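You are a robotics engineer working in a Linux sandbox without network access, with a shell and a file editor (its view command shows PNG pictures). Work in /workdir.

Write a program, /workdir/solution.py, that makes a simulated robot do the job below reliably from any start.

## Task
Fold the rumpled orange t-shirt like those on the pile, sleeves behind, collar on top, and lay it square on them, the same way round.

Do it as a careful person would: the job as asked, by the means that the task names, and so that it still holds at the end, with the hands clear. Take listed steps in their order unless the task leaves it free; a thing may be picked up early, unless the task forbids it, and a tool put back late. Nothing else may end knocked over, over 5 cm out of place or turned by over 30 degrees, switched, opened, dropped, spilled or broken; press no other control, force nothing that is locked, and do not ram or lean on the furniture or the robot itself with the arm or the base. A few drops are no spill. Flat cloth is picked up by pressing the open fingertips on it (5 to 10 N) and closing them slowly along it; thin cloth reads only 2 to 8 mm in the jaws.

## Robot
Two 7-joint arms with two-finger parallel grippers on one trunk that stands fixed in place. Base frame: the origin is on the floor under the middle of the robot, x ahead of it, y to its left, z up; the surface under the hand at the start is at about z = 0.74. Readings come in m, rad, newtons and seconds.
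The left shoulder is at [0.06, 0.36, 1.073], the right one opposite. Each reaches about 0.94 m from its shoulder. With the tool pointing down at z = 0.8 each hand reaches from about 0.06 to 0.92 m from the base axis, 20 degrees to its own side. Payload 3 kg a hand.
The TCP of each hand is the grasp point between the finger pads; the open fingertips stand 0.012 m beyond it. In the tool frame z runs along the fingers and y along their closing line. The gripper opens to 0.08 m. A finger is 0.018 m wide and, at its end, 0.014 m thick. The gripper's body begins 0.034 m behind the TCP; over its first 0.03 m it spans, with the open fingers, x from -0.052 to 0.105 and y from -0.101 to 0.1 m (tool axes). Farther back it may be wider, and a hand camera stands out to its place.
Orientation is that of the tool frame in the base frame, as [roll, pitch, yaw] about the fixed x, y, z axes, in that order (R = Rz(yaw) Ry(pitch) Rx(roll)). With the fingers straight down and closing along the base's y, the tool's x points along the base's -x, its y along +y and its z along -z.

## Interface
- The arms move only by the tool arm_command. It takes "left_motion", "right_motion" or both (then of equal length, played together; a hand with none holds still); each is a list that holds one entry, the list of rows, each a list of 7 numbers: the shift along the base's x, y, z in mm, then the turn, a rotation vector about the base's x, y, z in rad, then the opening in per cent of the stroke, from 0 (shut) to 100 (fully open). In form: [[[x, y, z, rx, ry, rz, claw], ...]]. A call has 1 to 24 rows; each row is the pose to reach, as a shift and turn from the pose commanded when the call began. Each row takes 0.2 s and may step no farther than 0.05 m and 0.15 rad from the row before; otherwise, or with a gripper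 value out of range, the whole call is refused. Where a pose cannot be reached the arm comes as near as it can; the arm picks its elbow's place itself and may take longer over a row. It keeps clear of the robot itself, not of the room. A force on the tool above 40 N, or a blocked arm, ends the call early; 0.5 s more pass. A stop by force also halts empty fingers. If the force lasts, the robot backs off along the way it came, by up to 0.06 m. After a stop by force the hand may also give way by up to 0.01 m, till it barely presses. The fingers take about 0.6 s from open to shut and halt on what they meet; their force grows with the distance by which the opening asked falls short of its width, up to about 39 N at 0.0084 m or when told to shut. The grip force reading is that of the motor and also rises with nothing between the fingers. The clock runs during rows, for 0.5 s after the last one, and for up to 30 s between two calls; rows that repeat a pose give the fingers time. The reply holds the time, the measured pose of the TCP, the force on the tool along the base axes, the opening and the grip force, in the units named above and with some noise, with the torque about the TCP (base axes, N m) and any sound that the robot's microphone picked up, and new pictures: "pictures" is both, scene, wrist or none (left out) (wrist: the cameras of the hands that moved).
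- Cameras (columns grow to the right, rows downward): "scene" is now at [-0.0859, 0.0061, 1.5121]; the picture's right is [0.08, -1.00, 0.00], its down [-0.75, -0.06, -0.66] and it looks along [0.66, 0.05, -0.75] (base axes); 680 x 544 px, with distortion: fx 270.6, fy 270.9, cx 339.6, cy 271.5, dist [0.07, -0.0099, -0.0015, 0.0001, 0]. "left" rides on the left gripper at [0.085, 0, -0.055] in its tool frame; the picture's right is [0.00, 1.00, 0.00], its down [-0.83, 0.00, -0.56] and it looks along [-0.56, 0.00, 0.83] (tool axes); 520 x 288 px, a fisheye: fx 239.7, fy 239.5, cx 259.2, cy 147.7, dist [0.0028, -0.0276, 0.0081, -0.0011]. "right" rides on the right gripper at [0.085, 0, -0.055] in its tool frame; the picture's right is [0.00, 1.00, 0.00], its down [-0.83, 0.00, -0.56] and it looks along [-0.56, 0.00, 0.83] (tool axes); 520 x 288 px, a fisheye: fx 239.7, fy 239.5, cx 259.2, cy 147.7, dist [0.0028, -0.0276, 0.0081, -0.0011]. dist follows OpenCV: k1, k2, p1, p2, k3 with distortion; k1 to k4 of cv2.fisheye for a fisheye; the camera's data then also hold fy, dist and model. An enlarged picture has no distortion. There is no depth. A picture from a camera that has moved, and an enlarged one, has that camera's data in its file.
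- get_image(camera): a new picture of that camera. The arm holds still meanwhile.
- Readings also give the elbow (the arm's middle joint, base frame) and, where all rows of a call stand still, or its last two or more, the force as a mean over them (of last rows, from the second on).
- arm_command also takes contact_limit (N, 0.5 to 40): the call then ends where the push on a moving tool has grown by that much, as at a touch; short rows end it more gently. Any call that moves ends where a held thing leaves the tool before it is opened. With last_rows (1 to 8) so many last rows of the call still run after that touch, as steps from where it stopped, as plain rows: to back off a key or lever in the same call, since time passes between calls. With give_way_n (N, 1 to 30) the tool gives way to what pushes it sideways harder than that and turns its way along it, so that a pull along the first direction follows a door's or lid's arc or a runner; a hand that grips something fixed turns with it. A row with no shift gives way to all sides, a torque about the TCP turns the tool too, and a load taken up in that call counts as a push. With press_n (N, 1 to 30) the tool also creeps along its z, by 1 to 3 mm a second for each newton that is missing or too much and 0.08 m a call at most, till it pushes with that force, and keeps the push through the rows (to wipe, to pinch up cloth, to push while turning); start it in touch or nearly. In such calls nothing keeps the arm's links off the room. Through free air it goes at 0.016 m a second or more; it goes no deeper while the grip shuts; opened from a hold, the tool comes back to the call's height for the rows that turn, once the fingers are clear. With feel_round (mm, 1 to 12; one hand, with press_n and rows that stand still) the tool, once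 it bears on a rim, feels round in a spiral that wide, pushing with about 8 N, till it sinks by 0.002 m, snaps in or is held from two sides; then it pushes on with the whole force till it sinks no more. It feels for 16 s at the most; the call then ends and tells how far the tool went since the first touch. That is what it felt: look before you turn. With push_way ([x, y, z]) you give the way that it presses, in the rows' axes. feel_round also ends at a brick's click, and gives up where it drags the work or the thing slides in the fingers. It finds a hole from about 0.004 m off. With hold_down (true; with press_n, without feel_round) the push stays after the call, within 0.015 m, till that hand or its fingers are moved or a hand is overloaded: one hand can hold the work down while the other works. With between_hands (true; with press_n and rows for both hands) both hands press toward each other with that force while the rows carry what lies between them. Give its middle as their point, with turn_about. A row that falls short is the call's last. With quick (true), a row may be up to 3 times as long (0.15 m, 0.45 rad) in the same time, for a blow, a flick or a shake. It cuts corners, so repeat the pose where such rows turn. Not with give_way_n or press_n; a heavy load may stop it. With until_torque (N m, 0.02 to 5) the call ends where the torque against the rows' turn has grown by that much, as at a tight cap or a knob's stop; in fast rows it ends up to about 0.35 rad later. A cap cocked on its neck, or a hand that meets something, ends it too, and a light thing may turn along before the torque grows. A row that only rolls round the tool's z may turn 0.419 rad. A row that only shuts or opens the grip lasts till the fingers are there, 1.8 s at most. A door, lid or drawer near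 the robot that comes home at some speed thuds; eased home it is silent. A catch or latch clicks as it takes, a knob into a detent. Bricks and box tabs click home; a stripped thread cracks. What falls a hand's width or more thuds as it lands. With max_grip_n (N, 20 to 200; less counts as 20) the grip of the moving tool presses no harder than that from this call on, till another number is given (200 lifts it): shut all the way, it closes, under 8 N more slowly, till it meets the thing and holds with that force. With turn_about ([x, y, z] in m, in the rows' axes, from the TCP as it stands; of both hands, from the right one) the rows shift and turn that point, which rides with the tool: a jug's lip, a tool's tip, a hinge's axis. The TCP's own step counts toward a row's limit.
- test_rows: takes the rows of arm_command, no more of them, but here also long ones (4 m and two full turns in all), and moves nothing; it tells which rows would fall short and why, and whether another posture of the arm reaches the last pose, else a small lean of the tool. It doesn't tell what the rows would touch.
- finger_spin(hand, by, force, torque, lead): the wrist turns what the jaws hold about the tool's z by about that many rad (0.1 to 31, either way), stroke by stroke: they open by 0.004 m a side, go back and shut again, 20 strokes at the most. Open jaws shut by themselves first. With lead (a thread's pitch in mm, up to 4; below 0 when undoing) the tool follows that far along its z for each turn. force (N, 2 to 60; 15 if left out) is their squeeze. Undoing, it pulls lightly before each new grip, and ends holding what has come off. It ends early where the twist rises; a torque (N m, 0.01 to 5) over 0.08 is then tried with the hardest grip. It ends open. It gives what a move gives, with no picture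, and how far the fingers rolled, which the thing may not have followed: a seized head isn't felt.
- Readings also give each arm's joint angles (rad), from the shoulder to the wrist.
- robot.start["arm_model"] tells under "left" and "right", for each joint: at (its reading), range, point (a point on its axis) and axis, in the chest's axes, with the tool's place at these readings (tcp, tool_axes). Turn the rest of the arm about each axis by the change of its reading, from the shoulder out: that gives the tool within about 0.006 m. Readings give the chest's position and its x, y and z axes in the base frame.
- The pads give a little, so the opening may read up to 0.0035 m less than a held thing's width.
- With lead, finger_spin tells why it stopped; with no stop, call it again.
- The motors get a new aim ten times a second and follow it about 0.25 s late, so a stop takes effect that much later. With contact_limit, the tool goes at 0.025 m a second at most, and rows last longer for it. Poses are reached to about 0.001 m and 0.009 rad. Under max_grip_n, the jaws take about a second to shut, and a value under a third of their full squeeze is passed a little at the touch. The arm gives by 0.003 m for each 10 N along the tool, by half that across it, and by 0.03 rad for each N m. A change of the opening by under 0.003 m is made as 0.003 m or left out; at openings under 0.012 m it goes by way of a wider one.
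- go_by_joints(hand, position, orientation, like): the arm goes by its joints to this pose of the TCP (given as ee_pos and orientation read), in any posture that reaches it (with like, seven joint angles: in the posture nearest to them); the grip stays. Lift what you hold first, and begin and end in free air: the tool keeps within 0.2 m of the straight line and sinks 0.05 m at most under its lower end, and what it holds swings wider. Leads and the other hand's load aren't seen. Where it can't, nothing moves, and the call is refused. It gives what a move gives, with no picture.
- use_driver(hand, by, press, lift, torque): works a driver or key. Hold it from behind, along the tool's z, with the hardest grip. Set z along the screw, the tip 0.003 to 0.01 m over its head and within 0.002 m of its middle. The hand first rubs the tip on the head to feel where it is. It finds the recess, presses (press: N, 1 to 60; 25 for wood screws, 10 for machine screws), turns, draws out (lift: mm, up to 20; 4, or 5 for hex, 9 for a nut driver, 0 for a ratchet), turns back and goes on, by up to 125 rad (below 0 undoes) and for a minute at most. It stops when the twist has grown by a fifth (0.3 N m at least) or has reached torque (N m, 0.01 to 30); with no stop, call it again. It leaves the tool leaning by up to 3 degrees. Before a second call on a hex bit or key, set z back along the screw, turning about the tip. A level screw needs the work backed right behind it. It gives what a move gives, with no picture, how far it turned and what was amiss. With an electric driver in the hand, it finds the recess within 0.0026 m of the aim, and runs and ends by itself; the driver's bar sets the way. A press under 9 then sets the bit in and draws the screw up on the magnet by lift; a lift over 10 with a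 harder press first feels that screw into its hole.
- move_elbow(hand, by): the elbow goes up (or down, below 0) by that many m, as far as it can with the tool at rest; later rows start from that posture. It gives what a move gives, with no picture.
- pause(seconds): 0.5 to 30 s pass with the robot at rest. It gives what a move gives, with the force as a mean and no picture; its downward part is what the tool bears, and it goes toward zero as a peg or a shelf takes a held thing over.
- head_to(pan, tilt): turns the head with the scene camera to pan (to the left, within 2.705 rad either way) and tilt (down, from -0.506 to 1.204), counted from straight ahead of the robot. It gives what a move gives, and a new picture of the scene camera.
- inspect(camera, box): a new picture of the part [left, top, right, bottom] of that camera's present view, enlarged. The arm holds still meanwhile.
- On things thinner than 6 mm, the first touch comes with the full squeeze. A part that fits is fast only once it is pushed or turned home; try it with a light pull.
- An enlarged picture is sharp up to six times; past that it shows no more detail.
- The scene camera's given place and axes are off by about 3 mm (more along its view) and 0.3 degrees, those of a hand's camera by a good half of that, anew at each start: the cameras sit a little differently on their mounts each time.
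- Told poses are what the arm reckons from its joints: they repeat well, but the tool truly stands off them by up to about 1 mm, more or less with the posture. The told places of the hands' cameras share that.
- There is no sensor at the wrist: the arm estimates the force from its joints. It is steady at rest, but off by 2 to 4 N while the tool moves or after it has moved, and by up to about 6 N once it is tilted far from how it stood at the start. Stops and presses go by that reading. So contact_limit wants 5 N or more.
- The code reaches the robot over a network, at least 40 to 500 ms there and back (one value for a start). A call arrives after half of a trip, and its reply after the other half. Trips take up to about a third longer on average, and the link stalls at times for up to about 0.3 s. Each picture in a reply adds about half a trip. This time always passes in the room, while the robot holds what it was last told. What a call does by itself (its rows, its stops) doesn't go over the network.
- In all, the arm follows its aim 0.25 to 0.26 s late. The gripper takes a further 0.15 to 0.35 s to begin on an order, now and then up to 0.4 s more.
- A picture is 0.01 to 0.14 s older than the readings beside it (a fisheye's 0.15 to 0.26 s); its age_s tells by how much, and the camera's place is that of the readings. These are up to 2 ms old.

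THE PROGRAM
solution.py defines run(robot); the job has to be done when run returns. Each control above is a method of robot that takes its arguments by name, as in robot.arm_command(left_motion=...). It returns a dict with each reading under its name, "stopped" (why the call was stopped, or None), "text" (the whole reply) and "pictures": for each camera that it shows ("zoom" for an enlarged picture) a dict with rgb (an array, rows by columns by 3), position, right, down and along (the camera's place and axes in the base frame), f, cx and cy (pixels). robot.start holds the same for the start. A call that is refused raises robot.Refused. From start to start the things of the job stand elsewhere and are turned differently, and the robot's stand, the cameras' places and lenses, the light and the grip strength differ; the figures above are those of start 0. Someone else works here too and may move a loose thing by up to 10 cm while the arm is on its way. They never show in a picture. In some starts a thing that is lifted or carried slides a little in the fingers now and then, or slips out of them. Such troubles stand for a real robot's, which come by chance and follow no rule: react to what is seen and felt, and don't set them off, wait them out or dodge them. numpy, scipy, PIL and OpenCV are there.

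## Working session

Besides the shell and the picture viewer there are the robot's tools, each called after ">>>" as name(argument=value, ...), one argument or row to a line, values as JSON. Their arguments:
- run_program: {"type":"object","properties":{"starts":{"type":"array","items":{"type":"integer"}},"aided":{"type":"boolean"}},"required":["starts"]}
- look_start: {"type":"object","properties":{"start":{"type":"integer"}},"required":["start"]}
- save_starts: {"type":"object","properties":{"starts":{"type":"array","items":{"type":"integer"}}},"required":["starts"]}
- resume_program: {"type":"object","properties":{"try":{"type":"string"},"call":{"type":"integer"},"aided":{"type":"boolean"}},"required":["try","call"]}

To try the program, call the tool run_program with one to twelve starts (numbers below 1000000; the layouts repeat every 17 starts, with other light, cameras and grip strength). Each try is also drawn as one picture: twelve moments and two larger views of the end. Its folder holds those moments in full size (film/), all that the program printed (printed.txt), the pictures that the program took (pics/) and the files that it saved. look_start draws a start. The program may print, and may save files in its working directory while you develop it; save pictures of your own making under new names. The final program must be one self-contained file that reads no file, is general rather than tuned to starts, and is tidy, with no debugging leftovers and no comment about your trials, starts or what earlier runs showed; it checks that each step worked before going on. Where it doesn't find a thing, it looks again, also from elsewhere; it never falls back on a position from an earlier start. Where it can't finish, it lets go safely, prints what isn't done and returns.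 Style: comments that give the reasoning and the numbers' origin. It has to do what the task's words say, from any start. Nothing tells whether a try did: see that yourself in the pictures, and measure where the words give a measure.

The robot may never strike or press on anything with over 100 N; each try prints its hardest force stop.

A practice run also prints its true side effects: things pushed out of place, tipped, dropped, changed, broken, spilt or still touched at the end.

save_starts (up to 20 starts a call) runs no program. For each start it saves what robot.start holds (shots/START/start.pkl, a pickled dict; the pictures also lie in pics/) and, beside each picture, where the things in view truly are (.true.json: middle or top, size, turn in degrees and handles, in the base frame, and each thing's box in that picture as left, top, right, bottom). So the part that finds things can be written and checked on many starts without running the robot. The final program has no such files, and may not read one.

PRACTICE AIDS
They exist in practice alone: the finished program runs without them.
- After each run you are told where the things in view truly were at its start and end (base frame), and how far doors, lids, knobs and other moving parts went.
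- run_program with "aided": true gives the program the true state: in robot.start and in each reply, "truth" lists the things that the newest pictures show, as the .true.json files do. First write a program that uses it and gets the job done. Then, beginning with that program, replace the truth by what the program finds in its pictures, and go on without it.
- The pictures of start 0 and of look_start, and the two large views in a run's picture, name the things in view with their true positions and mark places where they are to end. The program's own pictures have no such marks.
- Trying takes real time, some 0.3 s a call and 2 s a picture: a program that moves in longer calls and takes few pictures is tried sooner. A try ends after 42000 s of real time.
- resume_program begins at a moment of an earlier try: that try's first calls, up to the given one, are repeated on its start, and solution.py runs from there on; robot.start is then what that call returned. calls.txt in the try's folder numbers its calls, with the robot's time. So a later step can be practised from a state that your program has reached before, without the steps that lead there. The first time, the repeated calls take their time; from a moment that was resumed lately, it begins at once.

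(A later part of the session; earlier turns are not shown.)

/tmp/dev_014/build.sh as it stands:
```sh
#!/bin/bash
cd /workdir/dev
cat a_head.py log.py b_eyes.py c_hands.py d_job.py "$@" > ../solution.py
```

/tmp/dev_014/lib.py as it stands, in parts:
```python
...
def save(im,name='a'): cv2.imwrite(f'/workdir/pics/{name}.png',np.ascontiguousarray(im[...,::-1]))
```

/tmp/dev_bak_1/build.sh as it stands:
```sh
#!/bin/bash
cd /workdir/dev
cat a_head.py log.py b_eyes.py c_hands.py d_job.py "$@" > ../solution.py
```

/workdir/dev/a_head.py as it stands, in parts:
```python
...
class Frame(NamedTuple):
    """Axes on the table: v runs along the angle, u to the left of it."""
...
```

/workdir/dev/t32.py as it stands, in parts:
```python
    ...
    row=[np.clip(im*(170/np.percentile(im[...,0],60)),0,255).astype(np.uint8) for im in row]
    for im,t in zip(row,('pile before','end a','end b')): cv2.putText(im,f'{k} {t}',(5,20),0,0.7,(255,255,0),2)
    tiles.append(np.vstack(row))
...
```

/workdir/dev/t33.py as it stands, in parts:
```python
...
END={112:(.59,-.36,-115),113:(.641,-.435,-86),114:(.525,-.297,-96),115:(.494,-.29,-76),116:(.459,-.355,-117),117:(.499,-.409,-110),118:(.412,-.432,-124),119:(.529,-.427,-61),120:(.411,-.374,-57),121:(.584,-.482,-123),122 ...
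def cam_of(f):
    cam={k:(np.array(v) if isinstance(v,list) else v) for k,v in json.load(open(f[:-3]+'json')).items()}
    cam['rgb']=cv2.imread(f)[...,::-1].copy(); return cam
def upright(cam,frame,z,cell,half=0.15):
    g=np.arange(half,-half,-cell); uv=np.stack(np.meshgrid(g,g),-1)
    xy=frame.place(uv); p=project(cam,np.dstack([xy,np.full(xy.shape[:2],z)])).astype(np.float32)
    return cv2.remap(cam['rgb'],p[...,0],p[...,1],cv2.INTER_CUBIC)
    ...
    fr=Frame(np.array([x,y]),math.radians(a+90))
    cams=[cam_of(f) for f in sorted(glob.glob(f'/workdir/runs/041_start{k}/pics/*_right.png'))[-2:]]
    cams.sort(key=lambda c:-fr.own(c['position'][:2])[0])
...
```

View /workdir/pics/a.png

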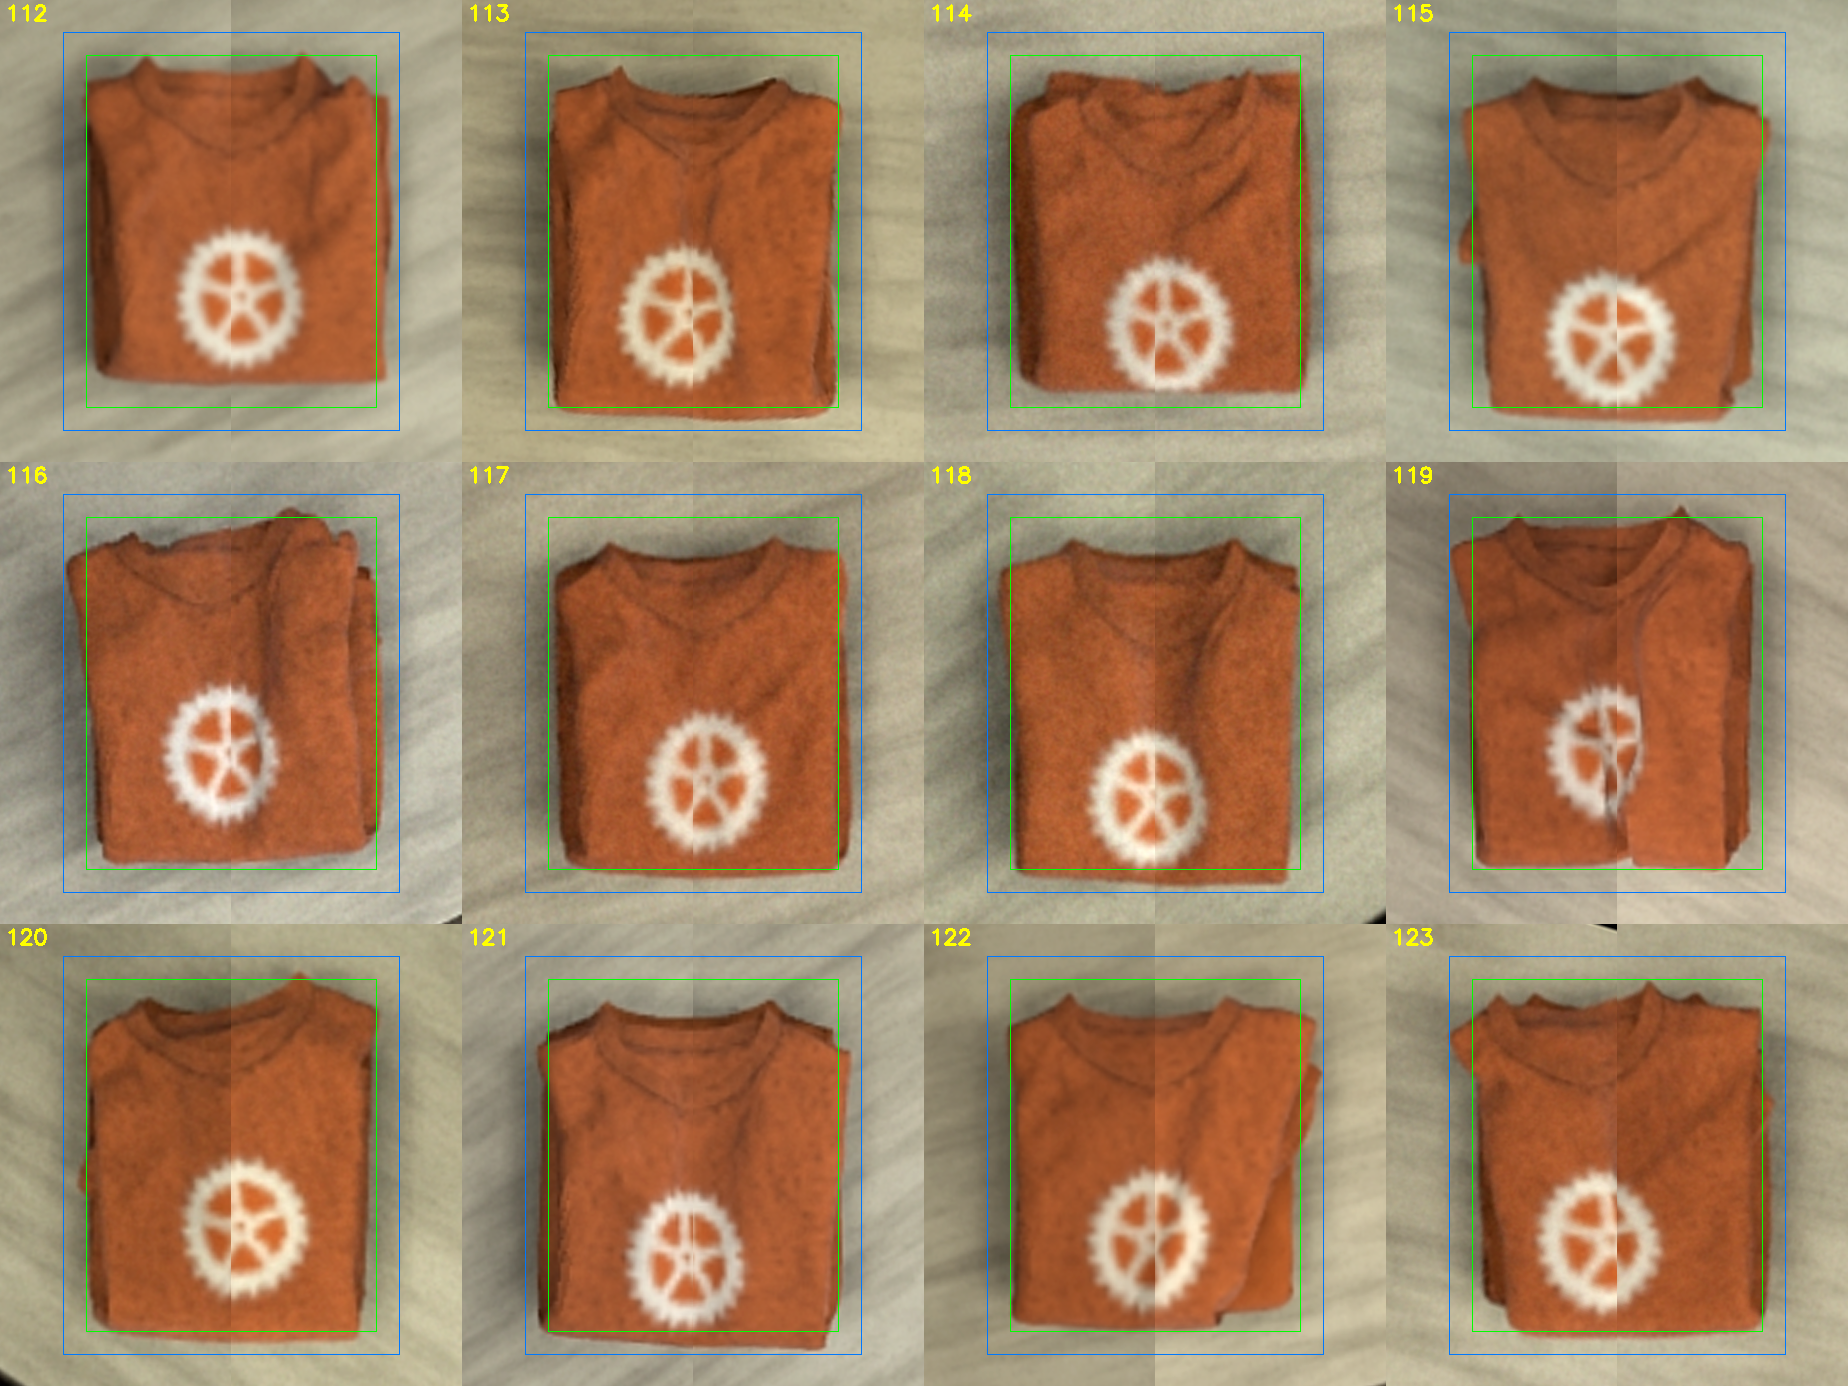

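View /workdir/pics/b.png

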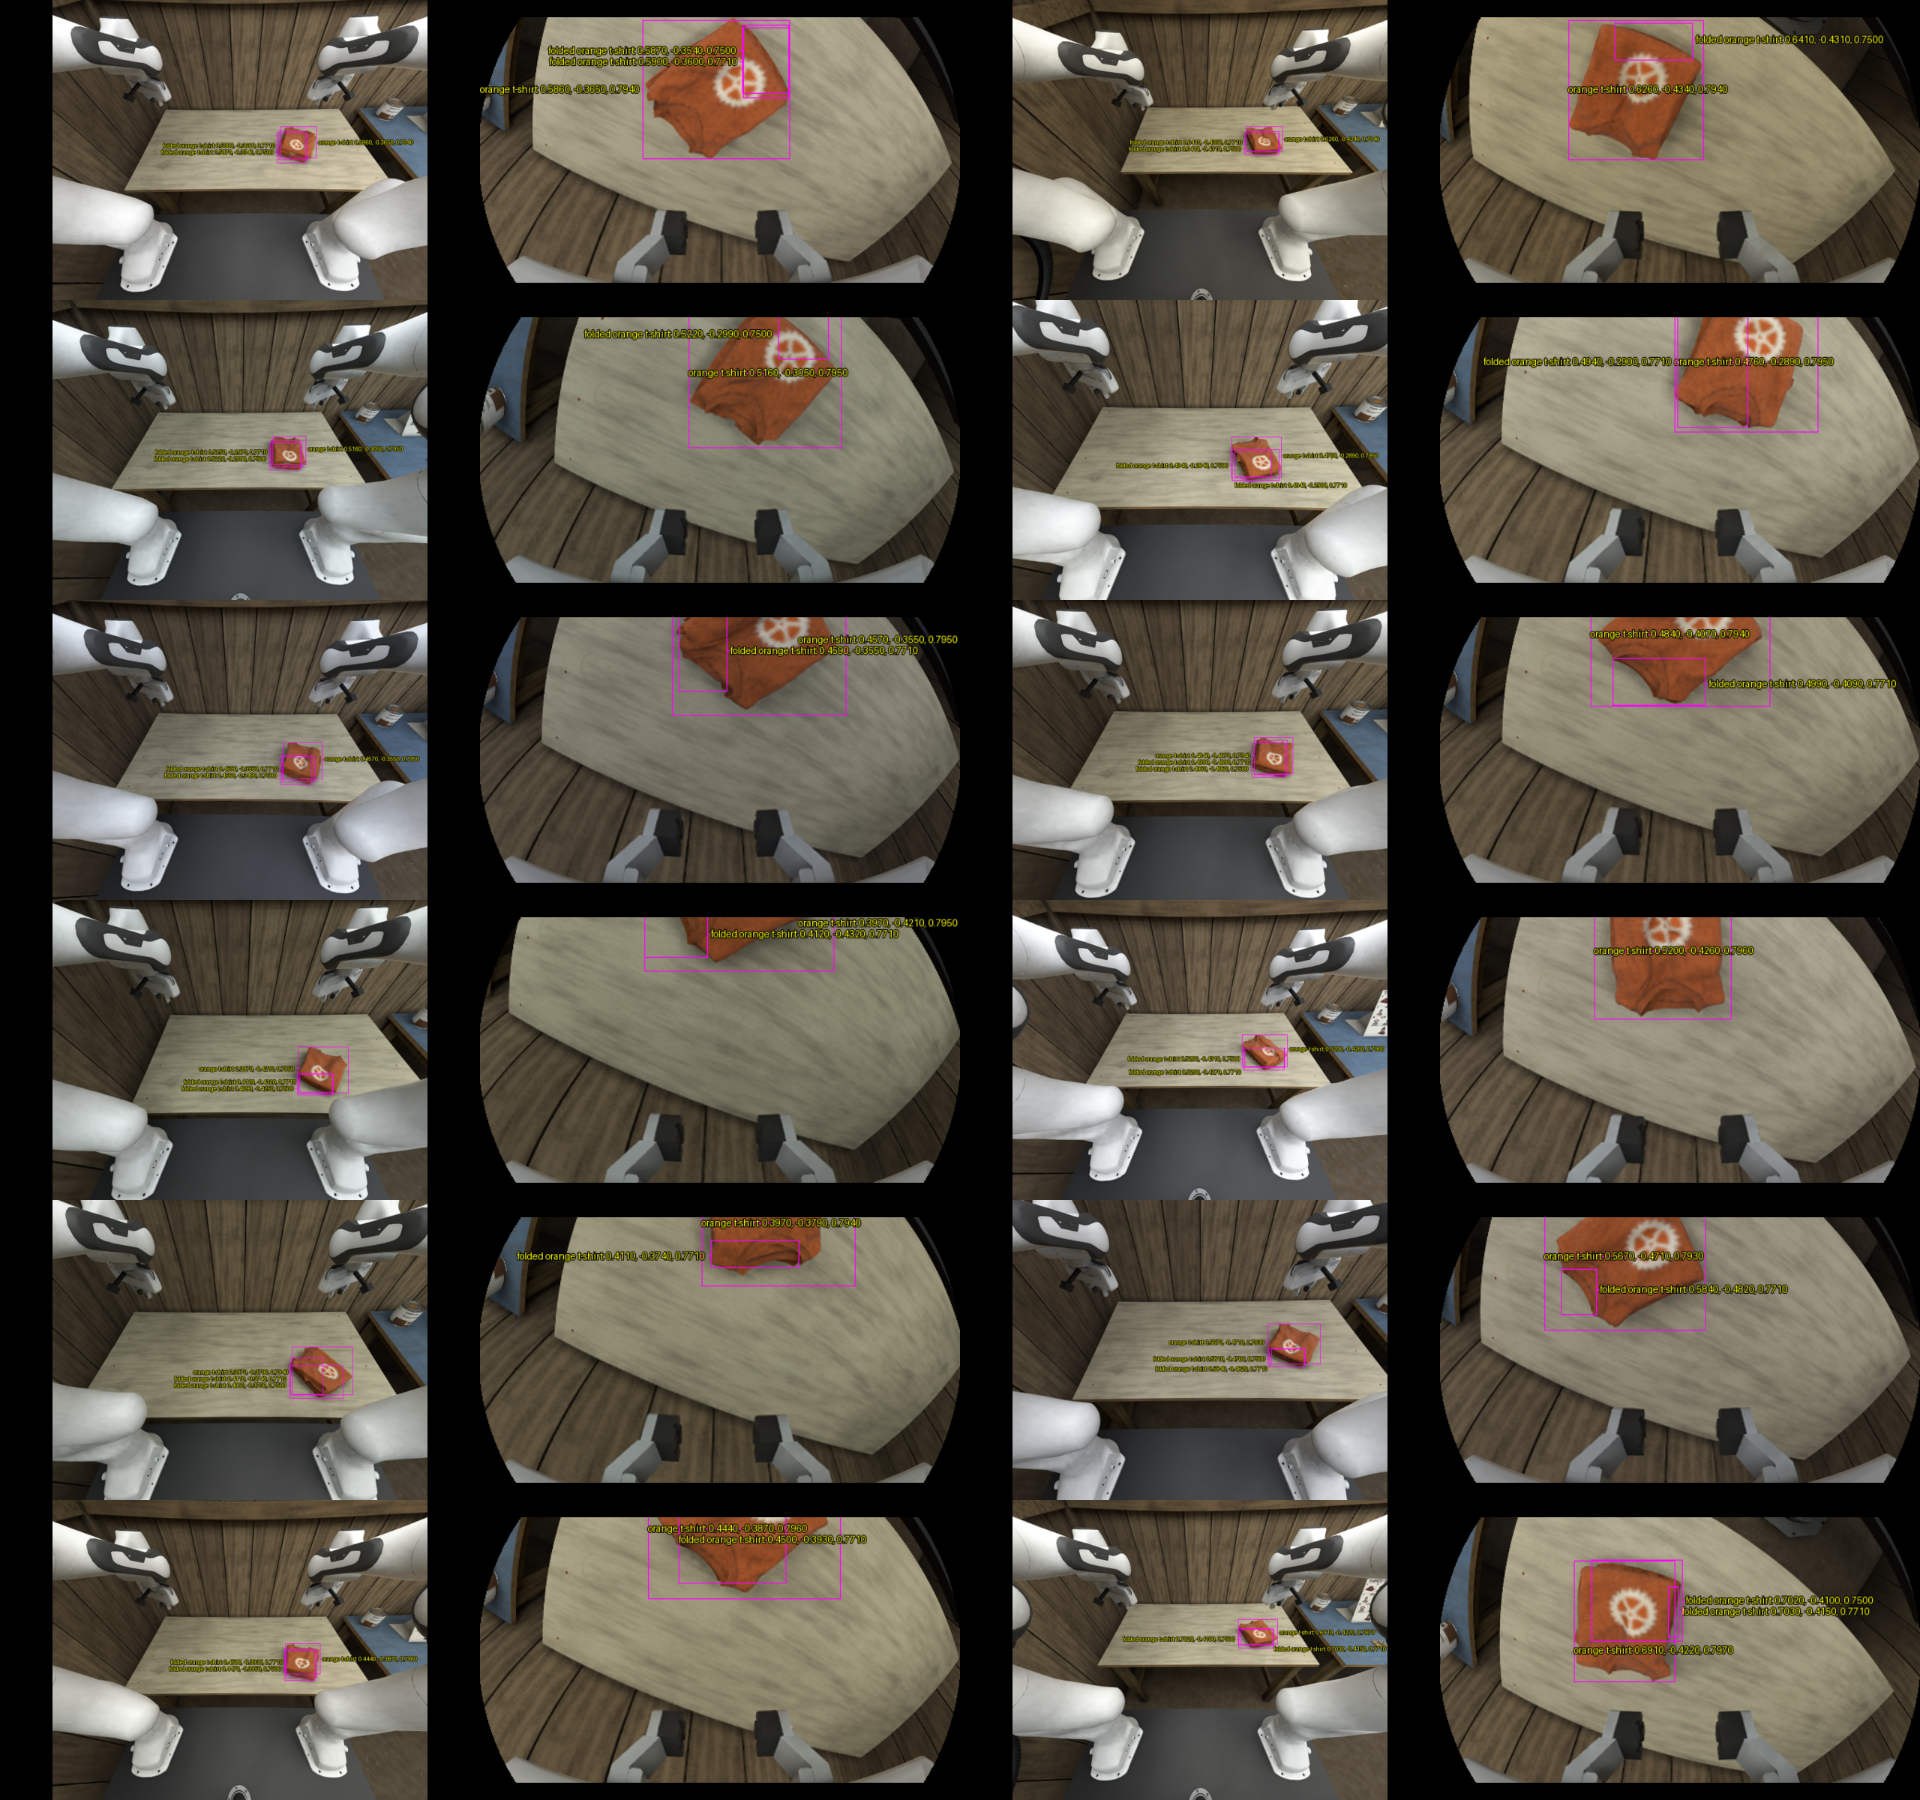

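```bash
cd /workdir; wc solution.py; ls dev dev/old; cat dev/build.sh; cat dev/lib.py; sed -n 1,330p solution.py
```

```text
 1454  9385 73995 solution.py
dev:
a_head.py
b_eyes.py
base.py
build.sh
c_hands.py
core.py
d_job.py
ds.py
e1.py
e2.py
ends.py
endview.py
fake.py
fake2.py
fk.py
last.py
lib.py
log.py
old
p1.py
p2.py
p3.py
p4.py
p5.py
p6.py
p7.py
pk.py
raw.py
shape.py
sheet.py
show.py
t1.py
t10.py
t11.py
t12.py
t13.py
t14.py
t15.py
t16.py
t17.py
t18.py
t19.py
t2.py
t20.py
t21.py
t22.py
t23.py
t24.py
t25.py
t26.py
t27.py
t28.py
t29.py
t3.py
t30.py
t31.py
t32.py
t33.py
t34.py
t4.py
t5.py
t6.py
t7.py
t8.py
t9.py
v.py
view.py
x.py
x1.py
x2.py
x3.py
x4.py
x5.py
x6.py
x7.py
xbase.py
y1.py

dev/old:
core.py
shape.py
v17
v24
v30
v34
v35
v37
v38
v40
#!/bin/bash
# build.sh [extra.py]: with logging;  build.sh final: the clean file
cd /workdir/dev
if [ "$1" = final ]; then
  (cat a_head.py; echo; cat b_eyes.py; echo; cat c_hands.py; echo; cat d_job.py) | grep -v '#DEV$' | python3 -c "
import sys,re
print(re.sub(r'\n{4,}','\n\n\n',sys.stdin.read()).rstrip())" > ../solution.py
else
  cat a_head.py log.py b_eyes.py c_hands.py d_job.py "$@" > ../solution.py
fi
# offline access to the current program's perception
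import os,sys,pickle,glob,re
os.chdir('/tmp/w')
src=''.join(open('/workdir/dev/'+f).read() for f in ('a_head.py','log.py','b_eyes.py','c_hands.py','d_job.py'))
exec(src,globals())
def DEV(*a):
    if VERBOSE: print(*a)
VERBOSE=True
def load(run,k,n):
    return pickle.load(open(glob.glob(f'/workdir/runs/{run}_start{k}/k{n:02d}_*.pkl')[0],'rb'))
def save(im,name='a'): cv2.imwrite(f'/workdir/pics/{name}.png',np.ascontiguousarray(im[...,::-1]))
"""Folds a rumpled t-shirt like those on the pile and lays it square on them.

1. Survey the table and the pile.
2. Unfold: hang the shirt from one tip, then from two, until its hem lies free. Held by the
   hem, it is laid flat, face down, with the collar toward the robot.
3. Fold both sides, sleeves and all, onto the back.
4. Lift that strip by its shoulders, draw its hem half out on the pile and lay the collar half
   over it. That takes both hands, so the pile is slid within their reach, and back at the end.
5. Measure the shirt against the pile, and stroke out a pleat.

Every step is judged from a new picture or from the jaws' gap. After a bad one the work goes
back to step 2.
"""
import math
from typing import NamedTuple

import cv2
import numpy as np
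from scipy import interpolate, ndimage, optimize
from scipy.spatial.transform import Rotation

HANDS = ("left", "right")
SIDE = {"left": 1, "right": -1}
UP = np.array([0.0, 0.0, 1.0])
TOLD_TOP = 0.74      # the table's height as told; it is felt before any cloth is touched
TIP = 0.012          # the fingertips stand this far beyond the TCP
HALF_FINGER = 0.009
CRAMPED = 0.35       # nearer than this to its shoulder, a hand meets its own arm's foot
PARKED_Y = 0.38      # a hand waits this far to its side, about ahead of its shoulder
# Corners of the gripper's body and camera in tool axes, from the told sizes.
BODY = np.array([(x, y, z) for x in (-0.055, 0.12) for y in (-0.102, 0.102) for z in (-0.034, -0.11)])


class Mishap(Exception):
    """A step didn't work, but the job can go on from what is seen next."""


class GiveUp(Exception):
    """The job can't be finished."""


def unit(v):
    v = np.asarray(v, float)
    return v / max(np.linalg.norm(v), 1e-9)


def heading(v):
    return math.atan2(v[1], v[0])


def way(angle):
    return np.array([np.cos(angle), np.sin(angle)])


def normal(v):
    return np.array([-v[1], v[0]])


def wrap(angle):
    return (angle + math.pi) % (2 * math.pi) - math.pi


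def dist(a, b):
    return float(np.linalg.norm(np.subtract(a, b)))


def at(xy, z):
    return np.array([xy[0], xy[1], z], float)


def over(excess):
    return np.maximum(excess, 0)


class Frame(NamedTuple):
    """Axes on the table: v runs along the angle, u to the left of it."""
    origin: np.ndarray
    angle: float

    def place(self, uv):
        uv = np.asarray(uv, float)
        return self.origin + uv[..., :1] * normal(way(self.angle)) + uv[..., 1:] * way(self.angle)

    def own(self, xy):
        rel = np.asarray(xy) - self.origin
        return np.stack([rel @ normal(way(self.angle)), rel @ way(self.angle)], -1)

    def slid(self, length, turn):
        """The frame after it has gone along its own u on a circular arc."""
        chord = length * np.sinc(turn / 2 / math.pi)
        return Frame(self.origin + normal(way(self.angle + turn / 2)) * chord, self.angle + turn)


# ---------------------------------------------------------------- arms

class Pose(NamedTuple):
    """A hand's pose. At yaw 0 the jaws close along y and the camera is on the robot's side.

    lean is a level vector: the way the fingers tip from straight down, as long as the angle.
    """
    pos: np.ndarray
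    yaw: float
    lean: np.ndarray
    claw: float

    def rotation(self):
        tip = Rotation.from_rotvec([self.lean[1], -self.lean[0], 0.0])
        return tip * Rotation.from_euler("z", self.yaw) * Rotation.from_euler("y", math.pi)

    def toward(self, other, share):
        return Pose(*(a + (b - a) * share for a, b in zip(self, other)))

    def shifted(self, by):
        return self._replace(pos=self.pos + by)

    def body(self):
        return self.pos + self.rotation().apply(BODY)


def shoulder(hand):
    return np.array([0.06, 0.36 * SIDE[hand], 1.073])


def stretch(hand, xy):
    """The level distance from a hand's shoulder."""
    return np.linalg.norm(np.asarray(xy)[..., :2] - shoulder(hand)[:2], axis=-1)


def outward(hand, pos):
    return unit(np.asarray(pos)[:2] - shoulder(hand)[:2])


def reaches(hand, pos, lean):
    """Whether the wrist stays within the arm's length (link sizes from the arm model)."""
    size = np.linalg.norm(lean)
    axis = at(unit(lean) * math.sin(size), -math.cos(size))
    arm = pos - 0.207 * axis - shoulder(hand)
    along = arm @ axis
    return math.hypot(along, np.linalg.norm(arm - along * axis) - 0.088) <= 0.69


def lean_to_reach(hand, pos, toward, most, lean=(0.0, 0.0)):
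    """The lean with the least added along `toward` that brings pos within reach, or None."""
    for size in np.arange(0, most + 1e-6, 0.025):
        if reaches(hand, pos, lean + toward * size):
            return lean + toward * size
    return None


def in_reach(hand, pos):
    return lean_to_reach(hand, pos, outward(hand, pos), 1.3) is not None


def clear_of_parked(hand, pos):
    """Whether a hand that works alone keeps two half widths of a gripper, 0.23 m, from the parked one."""
    return SIDE[hand] * pos[1] > 0.23 - PARKED_Y


def tilt_rise(lean):
    """How much higher the TCP must be for fingertips that lean about their closing line."""
    return TIP * (math.cos(lean) - 1) + HALF_FINGER * math.sin(lean)


def wrist_room(hand, pos, yaw):
    """How far the last joint is from the ends of its range (from the arm model)."""
    joint = SIDE[hand] * (yaw - heading(outward(hand, pos)))
    return min(joint + 3.648, 2.077 - joint)


def apart(one, other):
    """Whether two hands keep 15 mm between their bodies, seen from above."""
    a, b = one.body()[:, :2], other.body()[:, :2]
    ways = [way(yaw + k * math.pi / 2) for yaw in (one.yaw, other.yaw) for k in range(4)]
    return any((a @ w).min() - (b @ w).max() > 0.015 for w in ways)


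class Arms:
    """Turns poses in the base frame into the rows of arm_command."""

    def __init__(self, robot):
        self.robot = robot
        self.reading = robot.start
        self.pose = {}
        for hand in HANDS:
            self.note(hand, 100.0)

    def note(self, hand, claw):
        """Takes the hand's pose from the last reading."""
        pos = np.array(self.reading[hand + "_ee_pos"], float)
        turn = Rotation.from_euler("xyz", self.reading[hand + "_orientation"])
        axis = turn.apply(UP)
        lean = unit(axis[:2]) * math.acos(min(1.0, -axis[2]))
        upright = Rotation.from_rotvec([-lean[1], lean[0], 0.0]) * turn
        yaw = heading(-upright.apply([1.0, 0, 0]))
        # The last joint tells which whole turn the yaw is on.
        about = heading(outward(hand, pos)) + SIDE[hand] * self.reading[hand + "_joint angles"][6]
        self.pose[hand] = Pose(pos, about + wrap(yaw - about), lean, claw)

    def gap(self, hand):
        return self.reading[hand + "_finger_gap"]

    def force(self, hand):
        """How hard the hand presses down."""
        return self.reading[hand + "_wrist_force"][2]

    def holds(self, hand):
        """Thin cloth reads 2 mm or more in shut jaws; empty ones read under 1 mm."""
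        return self.pose[hand].claw == 0 and self.gap(hand) > 0.0012

    def aim(self, hand, pos, yaw=None, claw=None, lean=(0.0, 0.0)):
        """A pose at pos, leaning as asked and then outward just enough to reach it."""
        now = self.pose[hand]
        pos = np.asarray(pos, float)
        lean = lean_to_reach(hand, pos, outward(hand, pos), 1.3, lean)
        if lean is None:
            lean = outward(hand, pos) * 1.1
        return Pose(pos, now.yaw if yaw is None else yaw, lean, now.claw if claw is None else claw)

    def send(self, rows, **options):
        """Plays rows of poses in one call; tells whether the hands got to the last. A press may go 5 cm deeper."""
        motion = {}
        for hand in rows[0]:
            base = self.pose[hand]
            back = base.rotation().inv()
            motion[hand + "_motion"] = [[[*map(float, (row[hand].pos - base.pos) * 1000),
                                          *map(float, (row[hand].rotation() * back).as_rotvec()),
                                          float(np.clip(row[hand].claw, 0, 100))] for row in rows]]
        try:
            self.reading = self.robot.arm_command(pictures="none", **motion, **options)
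        except self.robot.Refused as refusal:
            raise Mishap(refusal) from refusal
        done = not self.reading["stopped"]
        for hand, goal in rows[-1].items():
            self.note(hand, goal.claw)
            done &= dist(self.pose[hand].pos, goal.pos) < (0.05 if "press_n" in options else 0.015)
        return done

    def try_move(self, *stages, **options):
        """Goes straight from stage to stage; tells whether the hands got there.

        A stage gives poses by hand, and may ask for at least so many "rows" or a shorter "step".
        Rows stay a little under the limits of 0.05 m and 0.15 rad.
        """
        hands = [h for h in HANDS if any(h in stage for stage in stages)]
        now = {h: self.pose[h] for h in hands}
        rows = []
        for stage in stages:
            goal = {h: stage.get(h, now[h]) for h in hands}
            count = stage.get("rows", 1)
            for h in hands:
                count = max(count, math.ceil(dist(goal[h].pos, now[h].pos) / stage.get("step", 0.047)),
                            math.ceil(self.turn(now[h], goal[h]) / 0.14))
            rows += [{h: now[h].toward(goal[h], k / count) for h in hands} for k in range(1, count + 1)]
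            now = goal
        while rows:
            # A rotation vector can't tell a turn of more than half a circle.
            count = 1
            while count < min(24, len(rows)) and all(self.turn(self.pose[h], rows[count][h]) < 2.9 for h in hands):
                count += 1
            if not self.send(rows[:count], **options):
                return False
            rows = rows[count:]
        return True

    @staticmethod
    def turn(one, other):
        return abs(one.yaw - other.yaw) + dist(one.lean, other.lean)

    def move(self, *stages, **options):
        if not self.try_move(*stages, **options):
            raise Mishap(self.reading["stopped"] or "a hand fell short of its place")

    def twisted(self, hand):
        """Whether the elbow has swung aside, from where the arm soon runs into a joint's end."""
        return max(abs(self.reading[hand + "_joint angles"][k]) for k in (2, 4)) > 0.7

    def raise_elbow(self, hand):
        """Brings a twisted arm upright with its hand at rest."""
        if self.twisted(hand):
            try:
                self.reading = self.robot.move_elbow(hand=hand, by=0.3)
            except self.robot.Refused:
                return
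            self.note(hand, self.pose[hand].claw)

    def untwist(self, hand):
        """Brings an arm with an empty hand in free air back to the upright posture."""
        self.raise_elbow(hand)
        if self.twisted(hand):
            pose = self.pose[hand]
            try:
                # These joint angles are those of an upright arm with its hand parked.
                self.reading = self.robot.go_by_joints(
                    hand=hand, position=pose.pos.tolist(), orientation=pose.rotation().as_euler("xyz").tolist(),
                    like=[0, 0, 0, 2.0, 0, 1.13, -0.5])
            except self.robot.Refused:
                return
            self.note(hand, pose.claw)


# ---------------------------------------------------------------- pictures

def project(cam, points):
    """The pixels of points in the base frame, by OpenCV's two lens models."""
    rel = np.asarray(points, float) - cam["position"]
    depth = np.maximum(rel @ cam["along"], 1e-3)
    x, y = rel @ cam["right"] / depth, rel @ cam["down"] / depth
    k = cam.get("dist")
    if k is not None and cam.get("model") == "fisheye":
        r = np.hypot(x, y) + 1e-9
        t = np.arctan(r)
        grow = t * (1 + k[0] * t**2 + k[1] * t**4 + k[2] * t**6 + k[3] * t**8) / r
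        x, y = x * grow, y * grow
    elif k is not None:
        r2 = np.minimum(x * x + y * y, 4.0)
        grow = 1 + k[0] * r2 + k[1] * r2**2 + k[4] * r2**3
        x, y = (x * grow + 2 * k[2] * x * y + k[3] * (r2 + 2 * x * x),
                y * grow + k[2] * (r2 + 2 * y * y) + 2 * k[3] * x * y)
    return np.stack([cam["f"] * x + cam["cx"], cam.get("fy", cam["f"]) * y + cam["cy"]], -1)


class Plan:
    """A picture redrawn as a map of the level plane at z: rows run along x, columns along y."""

    def __init__(self, cam, z, low, high, cell=0.0015):
        self.cam, self.z, self.low, self.cell = cam, z, np.array(low, float), cell
        xs, ys = (np.arange(a, b, cell) for a, b in zip(low, high))
        self.xy = np.stack(np.meshgrid(xs, ys, indexing="ij"), -1)
        uv = project(cam, np.dstack([self.xy, np.full(self.xy.shape[:2], z)])).astype(np.float32)
        self.seen = ((uv > 1) & (uv < np.array(cam["rgb"].shape[1::-1]) - 2)).all(-1)
```

```bash
cd /workdir/dev; cat > t35.py <<'E'
from t33 import *
tiles=[]
for k in (119,122,123,116):
    x,y,a=END[k]; fr=Frame(np.array([x,y]),math.radians(a+90))
    fs=sorted(glob.glob(f'/workdir/runs/041_start{k}/pics/*_right.png'))
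    print(k,[os.path.basename(f) for f in fs])
    row=[upright(cam_of(f),fr,z,0.00065) for f,z in((fs[0],.777),(fs[-2],.795),(fs[-1],.795))]
    row=[np.clip(im*(170/np.percentile(im[...,0],60)),0,255).astype(np.uint8) for im in row]
    for im,t in zip(row,('pile before','end a','end b')): cv2.putText(im,f'{k} {t}',(5,20),0,0.7,(255,255,0),2)
    tiles.append(np.vstack(row))
save(np.hstack(tiles))
E
python t35.py
```

```text
119 ['000_right.png', '011_right.png', '013_right.png', '096_right.png', '098_right.png', '104_right.png', '107_right.png', '129_right.png', '131_right.png', '136_right.png', '138_right.png']
122 ['000_right.png', '011_right.png', '013_right.png', '205_right.png', '207_right.png', '212_right.png', '215_right.png', '235_right.png', '237_right.png', '244_right.png', '246_right.png', '250_right.png', '252_right.png']
123 ['000_right.png', '011_right.png', '013_right.png', '097_right.png', '099_right.png', '105_right.png', '108_right.png', '130_right.png', '132_right.png', '137_right.png', '139_right.png']
116 ['000_right.png', '011_right.png', '013_right.png', '132_right.png', '134_right.png', '140_right.png', '142_right.png', '163_right.png', '165_right.png', '171_right.png', '173_right.png', '178_right.png', '180_right.png']/workdir/dev/t35.py:8: RuntimeWarning: divide by zero encountered in scalar divide
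  row=[np.clip(im*(170/np.percentile(im[...,0],60)),0,255).astype(np.uint8) for im in row]
/workdir/dev/t35.py:8: RuntimeWarning: invalid value encountered in multiply
  row=[np.clip(im*(170/np.percentile(im[...,0],60)),0,255).astype(np.uint8) for im in row]
/workdir/dev/t35.py:8: RuntimeWarning: invalid value encountered in cast
  row=[np.clip(im*(170/np.percentile(im[...,0],60)),0,255).astype(np.uint8) for im in row]
```

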